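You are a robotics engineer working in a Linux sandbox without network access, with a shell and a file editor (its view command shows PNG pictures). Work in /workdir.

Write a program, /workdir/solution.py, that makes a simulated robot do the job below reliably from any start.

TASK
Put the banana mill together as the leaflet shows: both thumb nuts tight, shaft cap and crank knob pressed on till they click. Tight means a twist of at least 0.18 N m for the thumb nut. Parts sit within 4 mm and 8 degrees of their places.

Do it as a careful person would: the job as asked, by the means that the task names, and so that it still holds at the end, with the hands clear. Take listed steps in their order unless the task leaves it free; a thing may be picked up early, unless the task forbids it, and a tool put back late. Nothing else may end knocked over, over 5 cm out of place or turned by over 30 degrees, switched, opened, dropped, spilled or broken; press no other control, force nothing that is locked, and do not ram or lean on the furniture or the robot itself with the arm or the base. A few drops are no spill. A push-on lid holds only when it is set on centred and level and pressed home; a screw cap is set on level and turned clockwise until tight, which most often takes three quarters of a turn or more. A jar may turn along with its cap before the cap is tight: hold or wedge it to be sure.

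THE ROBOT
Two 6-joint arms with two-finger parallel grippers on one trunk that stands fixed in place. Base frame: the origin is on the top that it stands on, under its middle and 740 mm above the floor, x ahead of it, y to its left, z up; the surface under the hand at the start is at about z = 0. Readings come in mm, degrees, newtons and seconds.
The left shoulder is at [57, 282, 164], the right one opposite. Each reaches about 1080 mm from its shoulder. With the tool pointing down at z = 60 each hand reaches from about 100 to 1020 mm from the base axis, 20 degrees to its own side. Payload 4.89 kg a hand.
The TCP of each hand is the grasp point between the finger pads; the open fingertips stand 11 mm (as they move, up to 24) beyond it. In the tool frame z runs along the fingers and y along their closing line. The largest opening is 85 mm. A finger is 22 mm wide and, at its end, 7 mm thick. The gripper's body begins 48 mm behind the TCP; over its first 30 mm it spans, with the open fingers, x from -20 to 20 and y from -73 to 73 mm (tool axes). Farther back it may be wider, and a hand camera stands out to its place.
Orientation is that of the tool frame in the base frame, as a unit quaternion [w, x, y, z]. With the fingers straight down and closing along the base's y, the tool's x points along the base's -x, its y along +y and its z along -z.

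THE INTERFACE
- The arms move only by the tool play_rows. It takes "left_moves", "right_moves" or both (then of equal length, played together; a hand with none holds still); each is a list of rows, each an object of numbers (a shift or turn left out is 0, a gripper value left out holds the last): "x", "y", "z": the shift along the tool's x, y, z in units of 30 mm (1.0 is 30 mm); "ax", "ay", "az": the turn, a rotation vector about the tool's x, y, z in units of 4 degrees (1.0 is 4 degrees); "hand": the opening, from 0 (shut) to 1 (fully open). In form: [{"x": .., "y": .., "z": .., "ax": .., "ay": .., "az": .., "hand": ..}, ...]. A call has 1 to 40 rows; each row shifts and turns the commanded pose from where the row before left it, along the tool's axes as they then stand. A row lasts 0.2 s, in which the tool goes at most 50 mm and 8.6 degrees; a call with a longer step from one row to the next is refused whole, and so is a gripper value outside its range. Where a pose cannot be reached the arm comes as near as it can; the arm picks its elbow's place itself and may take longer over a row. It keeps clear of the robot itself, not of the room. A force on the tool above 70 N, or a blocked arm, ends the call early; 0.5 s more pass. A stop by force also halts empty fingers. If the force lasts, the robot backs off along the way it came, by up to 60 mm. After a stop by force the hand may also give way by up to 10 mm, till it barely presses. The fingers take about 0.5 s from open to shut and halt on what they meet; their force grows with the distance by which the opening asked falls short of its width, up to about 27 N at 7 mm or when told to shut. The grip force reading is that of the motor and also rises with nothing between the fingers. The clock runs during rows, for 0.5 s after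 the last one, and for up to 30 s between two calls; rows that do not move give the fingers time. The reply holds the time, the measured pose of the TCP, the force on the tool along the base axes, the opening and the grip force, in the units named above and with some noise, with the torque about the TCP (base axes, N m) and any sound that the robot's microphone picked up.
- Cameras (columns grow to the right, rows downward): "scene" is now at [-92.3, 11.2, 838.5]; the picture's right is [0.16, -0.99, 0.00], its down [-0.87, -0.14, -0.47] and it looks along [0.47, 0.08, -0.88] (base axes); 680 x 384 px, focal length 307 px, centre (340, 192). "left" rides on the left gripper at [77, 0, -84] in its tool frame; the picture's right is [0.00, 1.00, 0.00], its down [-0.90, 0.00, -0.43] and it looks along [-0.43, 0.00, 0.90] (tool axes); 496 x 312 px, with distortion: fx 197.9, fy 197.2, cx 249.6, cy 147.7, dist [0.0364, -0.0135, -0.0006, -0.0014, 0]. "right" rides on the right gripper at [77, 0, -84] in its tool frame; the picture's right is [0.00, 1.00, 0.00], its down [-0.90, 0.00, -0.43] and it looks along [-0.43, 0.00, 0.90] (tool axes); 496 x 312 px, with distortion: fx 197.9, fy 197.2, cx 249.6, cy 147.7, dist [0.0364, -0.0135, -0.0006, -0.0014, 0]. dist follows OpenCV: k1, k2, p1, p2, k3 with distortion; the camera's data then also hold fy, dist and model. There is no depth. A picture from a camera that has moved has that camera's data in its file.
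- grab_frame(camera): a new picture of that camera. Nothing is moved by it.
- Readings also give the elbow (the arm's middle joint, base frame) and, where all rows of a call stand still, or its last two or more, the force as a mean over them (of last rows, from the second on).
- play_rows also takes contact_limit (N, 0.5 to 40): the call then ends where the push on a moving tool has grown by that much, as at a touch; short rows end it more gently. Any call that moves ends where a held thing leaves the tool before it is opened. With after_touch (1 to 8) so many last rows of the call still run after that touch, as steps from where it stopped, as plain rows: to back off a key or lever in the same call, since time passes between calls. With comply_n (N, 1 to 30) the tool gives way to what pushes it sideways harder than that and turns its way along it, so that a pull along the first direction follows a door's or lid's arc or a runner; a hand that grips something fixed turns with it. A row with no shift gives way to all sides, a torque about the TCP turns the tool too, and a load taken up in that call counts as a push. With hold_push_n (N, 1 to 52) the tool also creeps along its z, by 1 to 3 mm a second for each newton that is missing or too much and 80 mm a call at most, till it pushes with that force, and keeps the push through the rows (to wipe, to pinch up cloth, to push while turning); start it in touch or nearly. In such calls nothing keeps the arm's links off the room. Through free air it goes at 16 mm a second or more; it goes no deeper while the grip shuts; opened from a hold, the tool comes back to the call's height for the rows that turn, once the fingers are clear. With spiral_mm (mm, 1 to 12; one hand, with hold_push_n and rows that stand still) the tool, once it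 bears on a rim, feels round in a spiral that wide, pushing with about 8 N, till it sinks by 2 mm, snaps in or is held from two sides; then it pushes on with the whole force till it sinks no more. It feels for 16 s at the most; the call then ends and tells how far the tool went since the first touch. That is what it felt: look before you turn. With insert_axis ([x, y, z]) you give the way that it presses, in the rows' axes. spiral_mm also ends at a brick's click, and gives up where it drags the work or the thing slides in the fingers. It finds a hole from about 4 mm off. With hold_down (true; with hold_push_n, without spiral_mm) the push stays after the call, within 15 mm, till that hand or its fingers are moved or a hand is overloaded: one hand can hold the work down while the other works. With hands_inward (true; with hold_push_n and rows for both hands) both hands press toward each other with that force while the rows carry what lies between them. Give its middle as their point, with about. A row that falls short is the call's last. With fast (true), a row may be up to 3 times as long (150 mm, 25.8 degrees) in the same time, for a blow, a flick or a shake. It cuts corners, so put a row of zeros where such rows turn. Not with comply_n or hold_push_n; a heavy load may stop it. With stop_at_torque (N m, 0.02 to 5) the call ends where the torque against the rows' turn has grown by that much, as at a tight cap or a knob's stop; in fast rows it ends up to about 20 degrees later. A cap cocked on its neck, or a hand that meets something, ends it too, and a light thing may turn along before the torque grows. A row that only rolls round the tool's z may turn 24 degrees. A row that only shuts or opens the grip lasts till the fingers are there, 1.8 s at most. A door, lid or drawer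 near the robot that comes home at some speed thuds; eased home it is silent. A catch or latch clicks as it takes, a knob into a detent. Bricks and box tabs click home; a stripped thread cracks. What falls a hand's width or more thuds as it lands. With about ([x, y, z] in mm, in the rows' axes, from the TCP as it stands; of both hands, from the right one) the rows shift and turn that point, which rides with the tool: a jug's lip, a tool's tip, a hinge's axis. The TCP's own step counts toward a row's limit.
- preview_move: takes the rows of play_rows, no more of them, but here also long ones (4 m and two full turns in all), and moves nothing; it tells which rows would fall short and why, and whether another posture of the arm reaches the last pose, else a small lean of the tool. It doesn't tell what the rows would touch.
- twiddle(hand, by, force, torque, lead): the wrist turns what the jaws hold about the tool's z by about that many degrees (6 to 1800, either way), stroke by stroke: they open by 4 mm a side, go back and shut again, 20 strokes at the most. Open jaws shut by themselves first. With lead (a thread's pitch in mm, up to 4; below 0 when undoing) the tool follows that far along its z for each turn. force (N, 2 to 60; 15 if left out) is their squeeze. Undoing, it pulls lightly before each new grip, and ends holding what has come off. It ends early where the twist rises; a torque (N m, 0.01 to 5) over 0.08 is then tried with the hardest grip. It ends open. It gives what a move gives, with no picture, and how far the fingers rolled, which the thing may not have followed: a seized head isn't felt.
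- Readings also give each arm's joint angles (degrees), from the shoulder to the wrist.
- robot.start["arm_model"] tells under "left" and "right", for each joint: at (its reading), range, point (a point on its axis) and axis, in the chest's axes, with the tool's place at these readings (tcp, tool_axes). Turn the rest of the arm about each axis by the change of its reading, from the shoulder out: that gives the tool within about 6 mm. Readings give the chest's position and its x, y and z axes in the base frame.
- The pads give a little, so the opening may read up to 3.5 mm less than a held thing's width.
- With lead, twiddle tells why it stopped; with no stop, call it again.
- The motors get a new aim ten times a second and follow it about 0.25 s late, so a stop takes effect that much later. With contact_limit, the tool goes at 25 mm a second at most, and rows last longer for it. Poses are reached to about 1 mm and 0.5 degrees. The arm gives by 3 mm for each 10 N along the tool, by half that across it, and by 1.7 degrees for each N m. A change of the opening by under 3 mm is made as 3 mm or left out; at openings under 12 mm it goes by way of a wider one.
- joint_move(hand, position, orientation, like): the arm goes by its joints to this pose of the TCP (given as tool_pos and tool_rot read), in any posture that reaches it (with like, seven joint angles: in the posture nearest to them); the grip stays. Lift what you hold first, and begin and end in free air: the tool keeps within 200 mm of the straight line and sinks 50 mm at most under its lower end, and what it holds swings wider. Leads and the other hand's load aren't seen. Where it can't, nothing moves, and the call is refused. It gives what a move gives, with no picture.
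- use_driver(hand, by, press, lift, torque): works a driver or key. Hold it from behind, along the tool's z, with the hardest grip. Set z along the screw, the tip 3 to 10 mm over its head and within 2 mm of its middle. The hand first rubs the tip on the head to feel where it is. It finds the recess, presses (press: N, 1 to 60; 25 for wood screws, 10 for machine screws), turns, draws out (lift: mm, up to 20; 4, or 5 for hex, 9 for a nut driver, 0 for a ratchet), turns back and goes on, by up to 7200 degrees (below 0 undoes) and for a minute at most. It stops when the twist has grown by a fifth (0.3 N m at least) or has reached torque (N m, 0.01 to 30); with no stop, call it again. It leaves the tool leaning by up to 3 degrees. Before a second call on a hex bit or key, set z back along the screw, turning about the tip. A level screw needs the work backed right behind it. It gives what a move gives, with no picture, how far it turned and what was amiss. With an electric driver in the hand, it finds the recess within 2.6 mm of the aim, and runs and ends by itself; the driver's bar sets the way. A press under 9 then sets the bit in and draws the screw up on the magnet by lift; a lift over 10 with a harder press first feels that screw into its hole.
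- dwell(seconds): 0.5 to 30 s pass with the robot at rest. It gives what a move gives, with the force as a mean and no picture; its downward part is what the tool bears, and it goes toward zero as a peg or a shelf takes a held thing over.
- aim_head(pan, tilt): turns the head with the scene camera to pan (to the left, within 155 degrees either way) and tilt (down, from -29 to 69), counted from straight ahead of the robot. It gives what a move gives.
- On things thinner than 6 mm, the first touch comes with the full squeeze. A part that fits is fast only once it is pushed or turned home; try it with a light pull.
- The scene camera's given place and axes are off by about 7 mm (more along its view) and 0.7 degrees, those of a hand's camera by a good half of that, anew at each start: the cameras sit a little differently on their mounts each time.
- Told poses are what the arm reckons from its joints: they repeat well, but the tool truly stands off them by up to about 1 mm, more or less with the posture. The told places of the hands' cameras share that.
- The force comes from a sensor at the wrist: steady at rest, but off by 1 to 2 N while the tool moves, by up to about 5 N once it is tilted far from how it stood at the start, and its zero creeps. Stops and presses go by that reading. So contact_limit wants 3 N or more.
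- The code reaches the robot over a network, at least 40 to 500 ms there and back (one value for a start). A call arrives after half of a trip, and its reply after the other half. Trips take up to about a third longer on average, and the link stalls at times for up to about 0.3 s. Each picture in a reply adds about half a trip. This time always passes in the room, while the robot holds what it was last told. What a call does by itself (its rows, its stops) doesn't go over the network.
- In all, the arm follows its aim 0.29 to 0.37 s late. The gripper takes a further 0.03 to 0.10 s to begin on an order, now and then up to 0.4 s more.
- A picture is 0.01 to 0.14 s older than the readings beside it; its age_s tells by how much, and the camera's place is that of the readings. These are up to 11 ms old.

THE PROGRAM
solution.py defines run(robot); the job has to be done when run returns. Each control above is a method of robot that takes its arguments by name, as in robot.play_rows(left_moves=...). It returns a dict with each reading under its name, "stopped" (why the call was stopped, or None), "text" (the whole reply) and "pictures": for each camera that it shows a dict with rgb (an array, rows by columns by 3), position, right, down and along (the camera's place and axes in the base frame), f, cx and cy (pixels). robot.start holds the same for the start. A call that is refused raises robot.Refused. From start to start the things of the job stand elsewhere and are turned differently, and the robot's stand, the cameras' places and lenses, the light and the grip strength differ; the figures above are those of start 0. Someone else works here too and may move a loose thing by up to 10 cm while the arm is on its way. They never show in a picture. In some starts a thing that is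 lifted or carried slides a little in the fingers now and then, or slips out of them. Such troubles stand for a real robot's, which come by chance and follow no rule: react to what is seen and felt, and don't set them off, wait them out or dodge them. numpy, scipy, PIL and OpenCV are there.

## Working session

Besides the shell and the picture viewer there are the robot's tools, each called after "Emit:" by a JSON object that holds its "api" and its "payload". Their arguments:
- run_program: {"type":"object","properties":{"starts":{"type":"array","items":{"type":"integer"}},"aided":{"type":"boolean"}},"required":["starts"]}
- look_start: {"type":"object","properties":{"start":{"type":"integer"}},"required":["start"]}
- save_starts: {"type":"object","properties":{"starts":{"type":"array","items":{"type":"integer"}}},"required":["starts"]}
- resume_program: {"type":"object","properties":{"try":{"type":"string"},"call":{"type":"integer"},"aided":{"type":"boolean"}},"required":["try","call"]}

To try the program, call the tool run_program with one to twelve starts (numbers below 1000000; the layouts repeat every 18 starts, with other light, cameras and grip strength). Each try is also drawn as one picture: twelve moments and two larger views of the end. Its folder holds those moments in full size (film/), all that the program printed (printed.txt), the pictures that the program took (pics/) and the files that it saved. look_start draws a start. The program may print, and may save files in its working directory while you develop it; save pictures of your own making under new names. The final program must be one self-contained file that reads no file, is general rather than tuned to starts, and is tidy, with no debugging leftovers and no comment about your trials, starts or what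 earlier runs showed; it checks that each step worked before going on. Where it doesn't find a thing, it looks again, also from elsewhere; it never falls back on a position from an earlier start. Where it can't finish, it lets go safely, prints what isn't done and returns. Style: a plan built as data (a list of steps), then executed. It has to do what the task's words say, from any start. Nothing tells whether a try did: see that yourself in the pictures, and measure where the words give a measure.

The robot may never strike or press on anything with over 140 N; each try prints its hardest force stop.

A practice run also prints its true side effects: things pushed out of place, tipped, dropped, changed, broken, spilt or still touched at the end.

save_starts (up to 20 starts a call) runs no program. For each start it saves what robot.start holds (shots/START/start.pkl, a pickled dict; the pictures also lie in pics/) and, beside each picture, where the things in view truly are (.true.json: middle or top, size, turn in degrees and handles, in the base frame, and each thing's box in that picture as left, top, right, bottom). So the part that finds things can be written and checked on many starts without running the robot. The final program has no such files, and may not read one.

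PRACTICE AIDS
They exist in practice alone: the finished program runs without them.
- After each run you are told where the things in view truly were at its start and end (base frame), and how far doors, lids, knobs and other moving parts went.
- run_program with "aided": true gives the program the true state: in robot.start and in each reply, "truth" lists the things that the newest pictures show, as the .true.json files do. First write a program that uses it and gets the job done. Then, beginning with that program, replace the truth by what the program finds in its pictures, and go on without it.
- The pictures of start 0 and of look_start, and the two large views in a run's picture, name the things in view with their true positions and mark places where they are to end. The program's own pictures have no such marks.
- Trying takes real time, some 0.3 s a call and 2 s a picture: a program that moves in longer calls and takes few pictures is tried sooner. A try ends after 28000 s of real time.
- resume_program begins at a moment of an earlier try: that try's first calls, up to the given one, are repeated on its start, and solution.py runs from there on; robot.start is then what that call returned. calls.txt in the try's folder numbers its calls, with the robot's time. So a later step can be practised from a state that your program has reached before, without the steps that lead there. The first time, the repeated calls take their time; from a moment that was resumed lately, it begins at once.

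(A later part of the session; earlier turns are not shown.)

```bash
cd /workdir/dev; wc -l src/* *.py; cat src/10_geometry.py src/20_shape.py src/30_models.py
```

```text
   97 src/10_geometry.py
  116 src/20_shape.py
  115 src/30_models.py
   35 src/50_world.py
  111 src/60_arm.py
  154 src/70_motion.py
   52 aided.py
   31 calib0.py
   47 calib1.py
   36 calib2.py
   42 calib3.py
   18 e1.py
   41 e2.py
   42 e3.py
   17 e4.py
    9 e5.py
    7 e6.py
   14 e7.py
   15 e8.py
   32 e9.py
   39 explib.py
   20 fake.py
   31 hand0.py
   46 meas.py
   11 mont.py
   10 parts0.py
   97 phys.py
    7 t1.py
    4 t2.py
   19 t_arm.py
   69 vis0.py
    6 viz.py
 1390 total
import itertools
from dataclasses import dataclass, field

import cv2
import numpy as np
from scipy import ndimage
from scipy.spatial import cKDTree
from scipy.spatial.transform import Rotation

# ---------------------------------------------------------------------------
# Geometry. Lengths are in mm, angles in degrees, poses are 4 x 4 matrices.
# ---------------------------------------------------------------------------

X, Y, Z = np.eye(3)


def unit(v):
    v = np.asarray(v, float)
    return v / np.maximum(np.linalg.norm(v, axis=-1, keepdims=True), 1e-12)


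def pose(rotation=None, position=(0, 0, 0)):
    T = np.eye(4)
    if rotation is not None:
        T[:3, :3] = rotation
    T[:3, 3] = position
    return T


def shift(x=0.0, y=0.0, z=0.0):
    return pose(None, (x, y, z))


def spin(vector):
    """The pose that turns by a rotation vector."""
    return pose(cv2.Rodrigues(np.radians(np.asarray(vector, float)))[0])


def turn(axis, angle):
    return spin(unit(axis) * angle)


def spin_of(T):
    """The rotation vector of a pose."""
    return np.degrees(Rotation.from_matrix(T[:3, :3]).as_rotvec())


def inverse(T):
    return pose(T[:3, :3].T, -T[:3, :3].T @ T[:3, 3])


def apply(T, points):
    return np.asarray(points, float) @ T[:3, :3].T + T[:3, 3]


def moved(T, offset):
    """The pose T shifted along the base axes."""
    return shift(*offset) @ T


def turned(T, vector, about):
    """The pose T turned by a rotation vector (base axes) about a point."""
    return shift(*about) @ spin(vector) @ shift(*-np.asarray(about, float)) @ T


def between(A, B, share):
    """The pose that lies this share of the way from A to B."""
    T = A @ spin(spin_of(inverse(A) @ B) * share)
    T[:3, 3] = A[:3, 3] + share * (B[:3, 3] - A[:3, 3])
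    return T


def gap(A, B):
    """The distance and the angle between two poses."""
    return np.linalg.norm(A[:3, 3] - B[:3, 3]), np.linalg.norm(spin_of(inverse(A) @ B))


def angle_between(a, b):
    return np.degrees(np.arccos(np.clip(unit(a) @ unit(b), -1, 1)))


def swing(a, b):
    """The shortest rotation vector that takes direction a to direction b."""
    return unit(np.cross(a, b) + 1e-9 * np.cross(a, (0.6, 0.7, 0.4))) * angle_between(a, b)


def heading(v):
    return np.degrees(np.arctan2(v[1], v[0]))


def wrap(angle, period=360.0):
    return (angle + period / 2) % period - period / 2


def circle(radius, count, phase=0.0):
    a = np.radians(phase) + np.arange(count) * 2 * np.pi / count
    return radius * np.stack([np.cos(a), np.sin(a)], 1)


# ---------------------------------------------------------------------------
# Shapes: solids as triangles, with points along their edges and on their faces.
# ---------------------------------------------------------------------------

class Shape:
    """A solid that is put together from turned pieces and prisms."""

    def __init__(self, spacing=1.5):
        self.spacing = spacing
        self.triangles = np.zeros((0, 3, 3))
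        self.paints = np.zeros(0, 'U8')
        self.edges = np.zeros((0, 4, 3))    # point, direction and the normals of both faces
        self.sharp = np.zeros(0, bool)

    def _add_edges(self, rows, sharp, at):
        rows = np.array(rows, float).reshape(-1, 4, 3) @ at[:3, :3].T
        rows[:, 0] += at[:3, 3]
        self.edges = np.concatenate([self.edges, rows])
        self.sharp = np.concatenate([self.sharp, np.full(len(rows), sharp)])

    def _add_faces(self, triangles, paint, at):
        triangles = apply(at, np.array(triangles, float).reshape(-1, 3, 3))
        area = np.linalg.norm(np.cross(triangles[:, 1] - triangles[:, 0], triangles[:, 2] - triangles[:, 0]), axis=1)
        self.triangles = np.concatenate([self.triangles, triangles[area > 1e-6]])
        self.paints = np.concatenate([self.paints, np.full((area > 1e-6).sum(), paint)])

    def _along(self, a, b):
        count = max(1, round(np.linalg.norm(b - a) / self.spacing))
        return [a + (b - a) * (i + 0.5) / count for i in range(count)]

    def _ring(self, r, z, normal_a, normal_b, at):
        rows = [[(r * c, r * s, z), (-s, c, 0)] + [(n[0] * c, n[0] * s, n[1]) for n in (normal_a, normal_b)]
                for c, s in circle(1, max(12, round(2 * np.pi * r / self.spacing)))]
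        self._add_edges(rows, True, at)

    def lathe(self, profile, paint, at=np.eye(4)):
        """Add a turned piece; its closed profile of (radius, height) runs up the outside."""
        profile = np.array(profile, float)
        steps = np.roll(profile, -1, 0) - profile
        normals = unit(steps[:, ::-1] * (1, -1))
        coarse = circle(1, 28 if profile[:, 0].max() > 20 else 16)
        fine, before, after = circle(1, 60), circle(1, 60, -3), circle(1, 60, 3)
        for i, (a, step, n) in enumerate(zip(profile, steps, normals)):
            b = a + step
            if a[0] == 0 and b[0] == 0:
                continue
            low, high = (np.column_stack([r * coarse, np.full(len(coarse), z)]) for r, z in (a, b))
            low2, high2 = np.roll(low, -1, 0), np.roll(high, -1, 0)
            self._add_faces(np.stack([low, low2, high2, low, high2, high], 1), paint, at)
            if a[0] > 0:
                count = len(self.sharp)
                self._ring(a[0], a[1], normals[i - 1], n, at)
                self.sharp[count:] = normals[i - 1] @ n < 0.8
            if n[0] > 0.2:
                rows = [[(*(r * f), z), (*(step[0] * f), step[1]), (*(n[0] * p), n[1]), (*(n[0] * q), n[1])]
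                        for r, z in self._along(a, b) for f, p, q in zip(fine, before, after)]
                self._add_edges(rows, False, at)
        return self

    def prism(self, outline, bottom, top, paint, at=np.eye(4)):
        """Add a prism over a convex, anticlockwise outline."""
        low, high = (np.column_stack([outline, np.full(len(outline), z)]) for z in (bottom, top))
        normals = unit(np.cross(np.roll(low, -1, 0) - low, Z))
        rows, faces = [], []
        for i in range(len(low)):
            j = (i + 1) % len(low)
            rows += [[p, low[j] - low[i], normals[i], -Z] for p in self._along(low[i], low[j])]
            rows += [[p, low[j] - low[i], normals[i], Z] for p in self._along(high[i], high[j])]
            rows += [[p, Z, normals[i], normals[j]] for p in self._along(low[j], high[j])]
            faces += [[low[i], low[j], high[j]], [low[i], high[j], high[i]],
                      [low[0], low[j], low[i]], [high[0], high[i], high[j]]]
        self._add_edges(rows, True, at)
        self._add_faces(faces, paint, at)
        return self

    def box(self, xs, ys, zs, paint, at=np.eye(4)):
        return self.prism([(xs[0], ys[0]), (xs[1], ys[0]), (xs[1], ys[1]), (xs[0], ys[1])], *zs, paint, at)

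    def hole(self, radius, bottom, top, at):
        """Mark both mouths of a hole through a plate."""
        self._ring(radius, top, (0, 1), (0, 1), at)
        self._ring(radius, bottom, (0, -1), (0, -1), at)
        return self

    def finish(self):
        """Scatter points evenly over the faces."""
        a, b, c = self.triangles.transpose(1, 0, 2)
        cross = np.cross(b - a, c - a)
        area = np.linalg.norm(cross, axis=1) / 2
        count = int(np.clip(area.sum() / 5, 500, 1600))
        face = np.searchsorted(np.cumsum(area), (np.arange(count) + 0.5) * area.sum() / count)
        u, v = (np.arange(count)[:, None] * (0.7548777, 0.5698403) % 1).T
        u, v = np.where(u + v > 1, 1 - u, u)[:, None], np.where(u + v > 1, 1 - v, v)[:, None]
        self.skin = a[face] + u * (b - a)[face] + v * (c - a)[face]
        self.skin_normals, self.skin_paints = unit(cross[face]), self.paints[face]
        self.corners = np.unique(self.triangles.reshape(-1, 3).round(2), axis=0)
        self.middle = (self.corners.min(0) + self.corners.max(0)) / 2
        self.radius = np.linalg.norm(self.corners - self.middle, axis=1).max()
        self.cloud = np.concatenate([self.corners[::2], self.skin[::2]])
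        return self


def hidden(eye, points, triangles):
    """Which points lie behind one of the triangles, seen from the eye."""
    a, b, c = (triangles - eye).transpose(1, 0, 2)
    normal = np.cross(b - a, c - a)
    depth = np.einsum('ij,ij->i', normal, a)
    front = depth < 0
    a, b, c, normal, depth = (m[front].astype(np.float32) for m in (a, b, c, normal, depth))
    rays = (points - eye).astype(np.float32)
    hit = rays @ normal.T < depth
    for p, q in ((a, b), (b, c), (c, a)):
        hit &= rays @ np.cross(p, q).T <= 0
    return hit.any(1)


# ---------------------------------------------------------------------------
# The things of the job. A part's origin is under its axis, and its z points up
# as it sits in the mill. The mill's x runs from the left post to the right one.
# ---------------------------------------------------------------------------

BOARD_TOP = 16.0
POST_X = 68.0
PLATE_TOP = 15.0
CRANK_ARM = 40.0


def base_shape():
    s = Shape(2.5).box((-90, 90), (-50, 50), (3, PLATE_TOP), 'cream')
    s.lathe([(30, 15), (33, 15), (33, 19), (30, 19)], 'cream')
    for x in (-POST_X, POST_X):
        s.lathe([(0, 15), (8, 15), (8, 85), (4, 85), (4, 153), (3, 154), (0, 154)], 'steel', shift(x))
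    return s.finish()


def board_shape():
    s = Shape(8).box((-400, 400), (-165, 165), (0, BOARD_TOP), 'green')
    return s.finish()


def cup_shape():
    return Shape(2).lathe([(0, 0), (28, 0), (28, 40), (26, 40), (26, 2), (0, 2)], 'yellow').finish()


def hopper_shape():
    s = Shape(2).lathe([(18.5, 0), (21, 0), (21, 5), (37, 23), (45.5, 23), (45.5, 64), (42.3, 64), (42.3, 27.5),
                        (36.5, 27.5), (18.5, 5)], 'steel')
    for side in (0, 180):
        s.box((45, 81), (-12, 12), (25, 29), 'steel', turn(Z, side))
        s.hole(5, 25, 29, turn(Z, side) @ shift(POST_X))
    return s.finish()


def sieve_shape():
    return Shape(2).lathe([(0, 0), (41.3, 0), (41.3, 3), (6, 3), (6, 22.5), (4.5, 24), (0, 24)], 'brass').finish()


def paddle_shape():
    s = Shape().lathe([(6.5, 0), (10.5, 0), (10.5, 29), (0, 29), (0, 22), (6.5, 22)], 'red')
    for side in (0, 120, 240):
        s.box((10, 38.8), (-1.2, 1.2), (-8.8, 8.8), 'red', turn(Z, side) @ shift(z=7.1) @ turn(X, -49))
    s.lathe([(0, 29), (6, 29), (6, 47.3), (0, 47.3)], 'steel')
    s.prism(circle(5.8, 6, 30), 47.3, 64.8, 'steel')
    return s.lathe([(0, 64.8), (4, 64.8), (4, 73), (3, 74), (0, 74)], 'steel').finish()


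def sleeve_shape():
    return Shape().lathe([(5, 0), (9, 0), (9, 42.7), (5, 42.7)], 'black').finish()


def bridge_shape():
    s = Shape(2).box((-82, 82), (-13, 13), (0, 8), 'steel')
    return s.hole(6.6, 0, 8, shift()).hole(4.7, 0, 8, shift(POST_X)).hole(4.7, 0, 8, shift(-POST_X)).finish()


def nut_shape():
    return Shape().lathe([(4.2, 0), (9, 0), (9, 4.3), (13.4, 4.3), (13.4, 14.8), (4.2, 14.8)], 'brass').finish()


def crank_shape():
    s = Shape().lathe([(5.9, 0), (12.2, 0), (12.2, 12.5), (5.9, 12.5)], 'black')
    s.box((10, 46), (-7, 7), (0, 7.5), 'black')
    return s.lathe([(0, 7.5), (4, 7.5), (4, 23), (3, 24), (0, 24)], 'steel', shift(CRANK_ARM)).finish()


def cap_shape():
    return Shape(1).lathe([(4, 0), (9.5, 0), (9.5, 12.8), (6, 16), (0, 16), (0, 9), (4, 9)], 'red').finish()


def knob_shape():
    return Shape(1).lathe([(4, 0), (9.9, 0), (10.1, 15), (11.5, 26.5), (7.6, 32), (0, 32), (0, 15), (4, 15)],
                          'wood').finish()


# ---------------------------------------------------------------------------
# The hand, in the tool frame.
# ---------------------------------------------------------------------------

FULL_WIDTH = 85.0
DOWN = turn(Y, 180)


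def fingertip(width):
    """How far the fingertips stand beyond the TCP at this opening."""
    return np.sqrt(57.5 ** 2 - (width / 2 - 5.7) ** 2) - 33.2


def hand_boxes(width):
    """Boxes (rows of low and high corner) that enclose the fingers, the body and the camera."""
    tip, half = fingertip(width), width / 2
    finger = [((-11, half, tip - 37.5), (11, half + 7, tip)),
              ((-8, half + 6, tip - 42), (8, half + 12.5, tip - 6)),
              ((-15, max(half - 6, min(half, 7)), tip - 62), (15, half + 32, tip - 42)),
              ((-20, max(half * 0.3, 6), -92), (20, 62 + half * 0.27, tip - 58))]
    mirrored = [((lo[0], -hi[1], lo[2]), (hi[0], -lo[1], hi[2])) for lo, hi in finger]
    body = [((-20, -42, -100), (20, 42, -48)), ((-37, -37, -150), (37, 37, -96)),
            ((-56, -16, -122), (-30, 16, -80)), ((60, -15, -118), (100, 15, -78)), ((30, -8, -120), (70, 8, -98))]
    return np.array(finger + mirrored + body, float)


def boxes_shape(boxes, spacing=50):
    s = Shape(spacing)
    for low, high in boxes:
        s.box(*zip(low, high), 'black')
    return s


def pads_shape(width):
    return boxes_shape(hand_boxes(width)[[0, 4]], 1.5).finish()
```

```bash
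cd /workdir/dev; cat src/50_world.py src/60_arm.py
```

```text
# ---------------------------------------------------------------------------
# What is known of the table.
# ---------------------------------------------------------------------------

@dataclass(eq=False)
class Thing:
    name: str
    kind: str
    shape: Shape
    pose: np.ndarray = None
    fitted: bool = False

    @property
    def middle(self):
        return apply(self.pose, self.shape.middle)


class Room:
    """The obstacles on the table, as points, and the table and the board under them."""

    def __init__(self, points, floor):
        self.points, self.floor = points, floor
        self.tree = cKDTree(points)

    def box_gap(self, T, boxes):
        """How clear boxes in the frame T stay of everything."""
        corners = apply(T, box_corners(boxes))
        near = ((self.points > corners.min(0) - 25) & (self.points < corners.max(0) + 25)).all(1)
        return min(25, (corners[:, 2] - self.floor(corners)).min(), box_gap(apply(inverse(T), self.points[near]), boxes))

    def bead_gap(self, beads):
        distance = self.tree.query(beads[:, :3], distance_upper_bound=100)[0]
        return (np.minimum(distance, beads[:, 2] - BOARD_TOP) - beads[:, 3]).min()


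# ---------------------------------------------------------------------------
# An arm's kinematics and the room that it takes.
# ---------------------------------------------------------------------------

def bead_chain(a, b, radius):
    """Spheres (x, y, z, radius) that fill a rod from a to b."""
    share = np.linspace(0, 1, 2 + int(np.linalg.norm(b - a) / radius))[:, None]
    return np.column_stack([a + share * (b - a), np.full(len(share), radius)])


def bead_gap(first, second):
    distance = np.linalg.norm(first[:, None, :3] - second[None, :, :3], axis=2)
    return (distance - first[:, None, 3] - second[None, :, 3]).min()


def box_gap(points, boxes):
    """The least distance from the points to the boxes; below 0 where a point is inside one."""
    if not len(points):
        return np.inf
    out = np.maximum(boxes[:, 0] - points[:, None], points[:, None] - boxes[:, 1])
    return (np.linalg.norm(np.maximum(out, 0), axis=2) + np.minimum(out.max(2), 0)).min()


def box_corners(boxes):
    return boxes[:, list(itertools.product((0, 1), repeat=3)), (0, 1, 2)].reshape(-1, 3)


HAND_BEADS = np.array([(0, 0, -130, 42), (0, 0, -85, 44), (80, 0, -98, 28), (0, 48, -65, 32), (0, -48, -65, 32),
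                       (0, 30, -10, 28), (0, -30, -10, 28)], float)
HEAD_POLE = np.concatenate([bead_chain(np.array([0, 0, 0.0]), np.array([0, 0, 760.0]), 35),
                            [(0, 0, 0, 65), (-50, 0, 830, 90)]])


class Arm:
    """A six-joint arm with its elbow up and its wrist ahead of its forearm."""

    def __init__(self, name, start):
        model = start['arm_model'][name]
        points = np.array(model['point']) + start['chest position']
        pitch, roll = unit(model['axis'][1]), unit(model['axis'][5])
        self.side = 1 if name == 'left' else -1
        self.foot = points[0]
        self.upper, self.fore = (np.linalg.norm(np.cross(points[j] - points[i], pitch)) for i, j in ((1, 3), (3, 4)))
        self.offset = abs((points[5] - points[0]) @ pitch)
        self.wrist = abs((points[6] - points[5]) @ roll)
        self.tool = np.linalg.norm(np.cross(np.array(model['tcp']) + start['chest position'] - points[5], roll))
        self.limits = np.delete(np.array(model['range']), 2, 0) + (4, -4)
        self.limits[4, 0] = 22
        self.limits[4, 1] = 158

    def _plane(self, pan):
        c, s = np.cos(pan), np.sin(pan)
        return np.array([c, -self.side * s, 0]), np.array([-s, -self.side * c, 0])

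    def _chain(self, joints):
        pan, lift, elbow, pitch, yaw, roll = np.radians(joints)
        out, inward = self._plane(pan)
        bend = self.foot + self.upper * (np.cos(lift) * Z + np.sin(lift) * out)
        end = bend + self.fore * (np.cos(lift + elbow) * Z + np.sin(lift + elbow) * out)
        lean = lift + elbow - pitch
        link = np.cos(lean) * out - np.sin(lean) * Z
        z = -np.sin(yaw) * (np.cos(lean) * Z + np.sin(lean) * out) + np.cos(yaw) * inward
        x = -np.cos(roll) * link + self.side * np.sin(roll) * np.cross(z, link)
        centre = end + self.offset * inward + self.wrist * link
        return pose(np.column_stack([x, np.cross(z, x), z]), centre + self.tool * z), inward, bend, end, centre, link

    def forward(self, joints):
        return self._chain(joints)[0]

    def solve(self, T):
        """The joint angles for a tool pose, or None."""
        z = T[:3, 2]
        centre = T[:3, 3] - self.tool * z - self.foot
        reach = np.hypot(*centre[:2])
        if reach < self.offset + 40:
            return None
        pan = np.arctan2(-self.side * centre[1], centre[0]) - np.arcsin(self.offset / reach)
        out, inward = self._plane(pan)
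        lean = np.arctan2(-z @ out, -z[2])
        link = np.cos(lean) * out - np.sin(lean) * Z
        end = centre - self.wrist * link
        span = np.hypot(end @ out, end[2])
        cosine = (span ** 2 - self.upper ** 2 - self.fore ** 2) / (2 * self.upper * self.fore)
        if abs(cosine) > 0.97:
            return None
        elbow = np.arccos(cosine)
        lift = np.arctan2(end @ out, end[2]) - np.arctan2(self.fore * np.sin(elbow), self.upper + self.fore * cosine)
        roll = np.arctan2(self.side * T[:3, 0] @ np.cross(z, link), -T[:3, 0] @ link)
        joints = np.degrees([pan, lift, elbow, lift + elbow - lean, np.arccos(z @ inward), roll])
        return joints if ((joints > self.limits[:, 0]) & (joints < self.limits[:, 1])).all() else None

    def beads(self, joints):
        """Spheres round the shoulder and upper arm, the forearm, the wrist and the hand."""
        T, inward, bend, end, centre, link = self._chain(joints)
        shoulder = [bead_chain(self.foot * (1, 1, 0), self.foot + 15 * Z, 68),
                    bead_chain(self.foot + 60 * inward, self.foot + 155 * inward, 66),
                    bead_chain(self.foot + 138 * inward, bend + 138 * inward, 52)]
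        fore = [bead_chain(bend + 155 * inward, bend, 64), bead_chain(bend + 7 * inward, end + 7 * inward, 42)]
        wrist = [bead_chain(end - 15 * inward, end + self.offset * inward, 45),
                 bead_chain(centre - (self.wrist + 20) * link, centre, 45),
                 bead_chain(centre - 20 * T[:3, 2], centre + 80 * T[:3, 2], 43)]
        hand = np.column_stack([apply(T, HAND_BEADS[:, :3]), HAND_BEADS[:, 3]])
        return np.concatenate(shoulder), np.concatenate(fore), np.concatenate(wrist), hand

    def self_gap(self, joints, others):
        """How clear the arm stays of itself and of the given spheres."""
        shoulder, fore, wrist, hand = self.beads(joints)
        return min(bead_gap(np.concatenate([wrist, hand]), shoulder), bead_gap(hand, fore),
                   bead_gap(np.concatenate([shoulder[3:], fore, wrist, hand]), others))
```

```bash
cd /workdir/dev; cat src/70_motion.py aided.py mk.sh
```

```text
# ---------------------------------------------------------------------------
# Moving the hands.
# ---------------------------------------------------------------------------

class Trouble(Exception):
    """A step did not go as it should."""


class Hand:
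    """One hand: its arm, its camera and what it holds."""

    ROW_SHIFT, ROW_TURN = 42.0, 8.0
    TRAVEL_GAP, SELF_GAP = 18.0, 36.0

    def __init__(self, cell, name):
        self.cell, self.name = cell, name
        self.arm = Arm(name, cell.robot.start)
        self.aim = self.pose
        self.lens = Lens(inverse(self.pose) @ told_pose(cell.robot.start['pictures'][name]))
        self.load, self.grip = None, None    # the held thing and its pose in the tool frame

    def reading(self, key):
        return self.cell.readings[f'{self.name}_{key}']

    @property
    def pose(self):
        return pose(Rotation.from_quat(np.roll(self.reading('tool_rot'), -1)).as_matrix(), self.reading('tool_pos'))

    @property
    def width(self):
        return float(np.clip(self.reading('width'), 0, FULL_WIDTH))

    @property
    def joints(self):
        return np.delete(np.array(self.reading('joint angles'), float), 2)

    @property
    def other(self):
        return self.cell.hands['right' if self.name == 'left' else 'left']

    def look(self):
        picture = self.cell.robot.grab_frame(camera=self.name)['pictures'][self.name]
        return View(picture, self.lens, self.width, np.concatenate(self.other.arm.beads(self.other.joints)))

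    # Playing rows.

    def rows(self, poses):
        rows, last = [], self.aim
        for T in poses:
            step = inverse(last) @ T
            rows.append(dict(zip(('x', 'y', 'z', 'ax', 'ay', 'az'), map(float, [*step[:3, 3] / 30, *spin_of(step) / 4]))))
            last = T
        return rows

    def play(self, poses, width=None, **options):
        """Go through the poses, one a row. Returns why the robot stopped, or None."""
        for first in range(0, len(poses), 40):
            rows = self.rows(poses[first:first + 40])
            if width is not None:
                rows[0]['hand'] = float(np.clip(width / FULL_WIDTH, 0, 1))
            reply = self.cell.call('play_rows', **{f'{self.name}_moves': rows}, **options)
            self.aim = poses[first + len(rows) - 1]
            if reply['stopped'] or 'hold_push_n' in options:
                self.aim = self.pose
            if reply['stopped']:
                return reply['stopped']
        return None

    def straight(self, goal, step=ROW_SHIFT, start=None):
        start = self.aim if start is None else start
        distance, angle = gap(start, goal)
        count = int(max(1, np.ceil(distance / step), np.ceil(angle / self.ROW_TURN)))
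        return [between(start, goal, (i + 1) / count) for i in range(count)]

    def line(self, goal, step=ROW_SHIFT, width=None, **options):
        return self.play(self.straight(goal, step) + [goal], width, **options)

    def settle(self, goal, within=0.5):
        """Nudge the tool till it reads the goal pose."""
        for _ in range(4):
            distance, angle = gap(self.pose, goal)
            if distance < within and angle < 0.35:
                return
            self.aim = self.pose
            self.line(goal)

    def set_width(self, width):
        self.play([self.aim] * 3, width)

    # Finding a free way.

    def boxes(self, width=None):
        """The hand's boxes, and one round what it holds."""
        boxes = hand_boxes(self.width if width is None else width)
        if self.load is None:
            return boxes
        corners = apply(self.grip, self.load.shape.corners)
        return np.concatenate([boxes, [(corners.min(0), corners.max(0))]])

    def obstacles(self):
        return np.concatenate([HEAD_POLE, *self.other.arm.beads(self.other.joints)])

    def arm_is_clear(self, joints, room, others, least=SELF_GAP):
        return (joints is not None and self.arm.self_gap(joints, others) > least
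                and room.bead_gap(np.concatenate(self.arm.beads(joints)[1:3])) > 12)

    def _sweep(self, start, end):
        """Poses for the rows of a move by the joints."""
        fine = [self.arm.forward(start + share * (end - start)) for share in np.linspace(0, 1, 9)]
        steps = np.array([gap(a, b) for a, b in zip(fine, fine[1:])]) / (self.ROW_SHIFT, self.ROW_TURN)
        count = int(np.ceil(8 * steps.max() + 1e-6))
        return [self.arm.forward(start + (i + 1) / count * (end - start)) for i in range(count)]

    def _routes(self, start, goal):
        """Ways from start to goal: the direct one first, then ever higher ones."""
        yield [start, goal]
        for height, back in itertools.product((230, 300, 380, 460), (0, 50, 120)):
            ends = [T @ shift(z=-back) for T in (start, goal)]
            tops = [moved(T, Z * max(0, height - T[2, 3])) for T in ends]
            yield [start, ends[0], *tops, ends[1], goal]

    def route(self, goal, room, width=None):
        """The poses of a free way to the goal, or None."""
        others, boxes = self.obstacles(), self.boxes(None if width is None else max(width, self.width))
        needed = min(self.TRAVEL_GAP, *(room.box_gap(T, boxes) - 1 for T in (self.aim, goal)))
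        least = min(self.SELF_GAP, self.arm.self_gap(self.joints, others) - 2)
        for corners in self._routes(self.aim, goal):
            middle = len(corners) // 2 - 1
            joints = [self.arm.solve(T) for T in corners[middle:middle + 2]]
            if joints[0] is None or joints[1] is None:
                continue
            poses = []
            for i, (a, b) in enumerate(zip(corners, corners[1:])):
                if i == middle:
                    poses += self._sweep(*joints)
                elif gap(a, b)[0] > 0.5:
                    poses += self.straight(b, start=a)
            halves = [between(a, b, 0.5) for a, b in zip([self.aim] + poses, poses)]
            if (all(room.box_gap(T, boxes) > needed for T in poses + halves)
                    and all(self.arm_is_clear(self.arm.solve(T), room, others, least) for T in poses)):
                return poses
        return None

    def travel(self, goal, width=None):
        poses = self.route(goal, self.cell.world.room(self.load), width)
        if poses is None:
            raise Trouble(f'the {self.name} hand has no free way')
        stopped = self.play(poses + [goal], width)
        distance, angle = gap(self.pose, goal)
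        if stopped or distance > 6 or angle > 3:
            self.aim = self.pose
            raise Trouble(f'the {self.name} hand did not arrive ({stopped or "out of reach"})')
import pickle
def told_pose(picture):
    u, _, vt = np.linalg.svd(np.column_stack([picture['right'], picture['down'], picture['along']]))
    return pose(u @ vt, picture['position'])
class Lens:
    def __init__(s,m): s.told=m
class View:
    def __init__(s,*a): s.a=a
KIND={'yellow catch cup':'cup','mill hopper':'hopper','sieve plate':'sieve','masher paddle':'paddle','spacer sleeve':'sleeve','bridge bar':'bridge','mill crank':'crank','thumb nut':'nut','shaft cap':'cap','crank knob':'knob','mill base':'base'}
SH={k:globals()[k+'_shape']() for k in KIND.values()}
class World:
    def __init__(s,truth):
        s.things={}
        for t in truth:
            if t['name'] in KIND:
                k=KIND[t['name']]; sh=SH[k]; R=turn(Z,t['yaw'])
                if k=='knob': R=turn(Z,t['yaw']+90)@turn(Y,t['tilt'])
                mid=sh.middle.copy()
                if k=='base': mid[2]=77
                if k=='paddle': mid=np.array([6.5,0,37])
                T=shift(*t['centre'])@R@shift(*-mid)
                n=k+('2' if k in s.things else ''); s.things[n]=Thing(n,k,sh,T)
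            if t['name']=='mill leaflet': s.board=shift(t['centre'][0]-272,t['centre'][1],0)@turn(Z,-90)
        u,v=np.meshgrid(np.arange(-215,216,8.),np.arange(0,1.001,1/40))
        s.fixed=apply(s.board,np.column_stack([u.ravel(),175+193*v.ravel(),265*v.ravel()]))
    def floor(s,p):
        q=apply(inverse(s.board),p); return BOARD_TOP*((abs(q[:,0])<402)&(abs(q[:,1])<167))
    def room(s,*without):
        return Room(np.concatenate([s.fixed]+[apply(t.pose,t.shape.cloud) for t in s.things.values() if t not in without]),s.floor)
class Cell:
    def __init__(s,robot):
        s.robot=robot; s.readings=dict(robot.start); s.world=World(robot.start.get('truth') or pickle.load(open('/workdir/dev/truth0.pkl','rb')))
        s.hands={n:Hand(s,n) for n in ('left','right')}; s.n=0
    def call(s,name,**kw):
        r=getattr(s.robot,name)(**kw); s.readings.update(r); s.n+=1
        if r['stopped']: print('  stopped:',r['stopped'])
        return r
    def snap(s,h,name):
        r=s.robot.grab_frame(camera=h.name); s.readings['truth']=r.get('truth')
        pickle.dump(dict(pic=r['pictures'][h.name],cam=h.name,state={k:v for k,v in s.readings.items() if k!='pictures'}),open(name+'.pkl','wb'))
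CAM=shift(77,0,-84)
def view_pose(tgt,yaw,tilt,dist,row=-12,col=0):
    R=turn(Z,yaw)@turn(Y,-tilt)@DOWN
    a=np.radians(25.5+row); d=R[:3,:3]@unit([-np.sin(a),np.tan(np.radians(col)),np.cos(a)])
    return shift(*(np.array(tgt,float)-d*dist))@R@inverse(CAM)
def try_view(c,h,name,*a,**k):
    T=view_pose(*a,**k); room=c.world.room(h.load)
    if room.box_gap(T,h.boxes())<8 or not h.arm_is_clear(h.arm.solve(T),room,h.obstacles()) or h.route(T,room) is None:
        print('skip',name); return False
    h.travel(T); c.snap(h,name); return True
def park(h):
    h.travel(shift(400,h.arm.side*470,380)@DOWN)
cd /workdir/dev; cat src/10_geometry.py src/20_shape.py src/30_models.py src/50_world.py src/60_arm.py src/70_motion.py aided.py "$@" > ../solution.py
```

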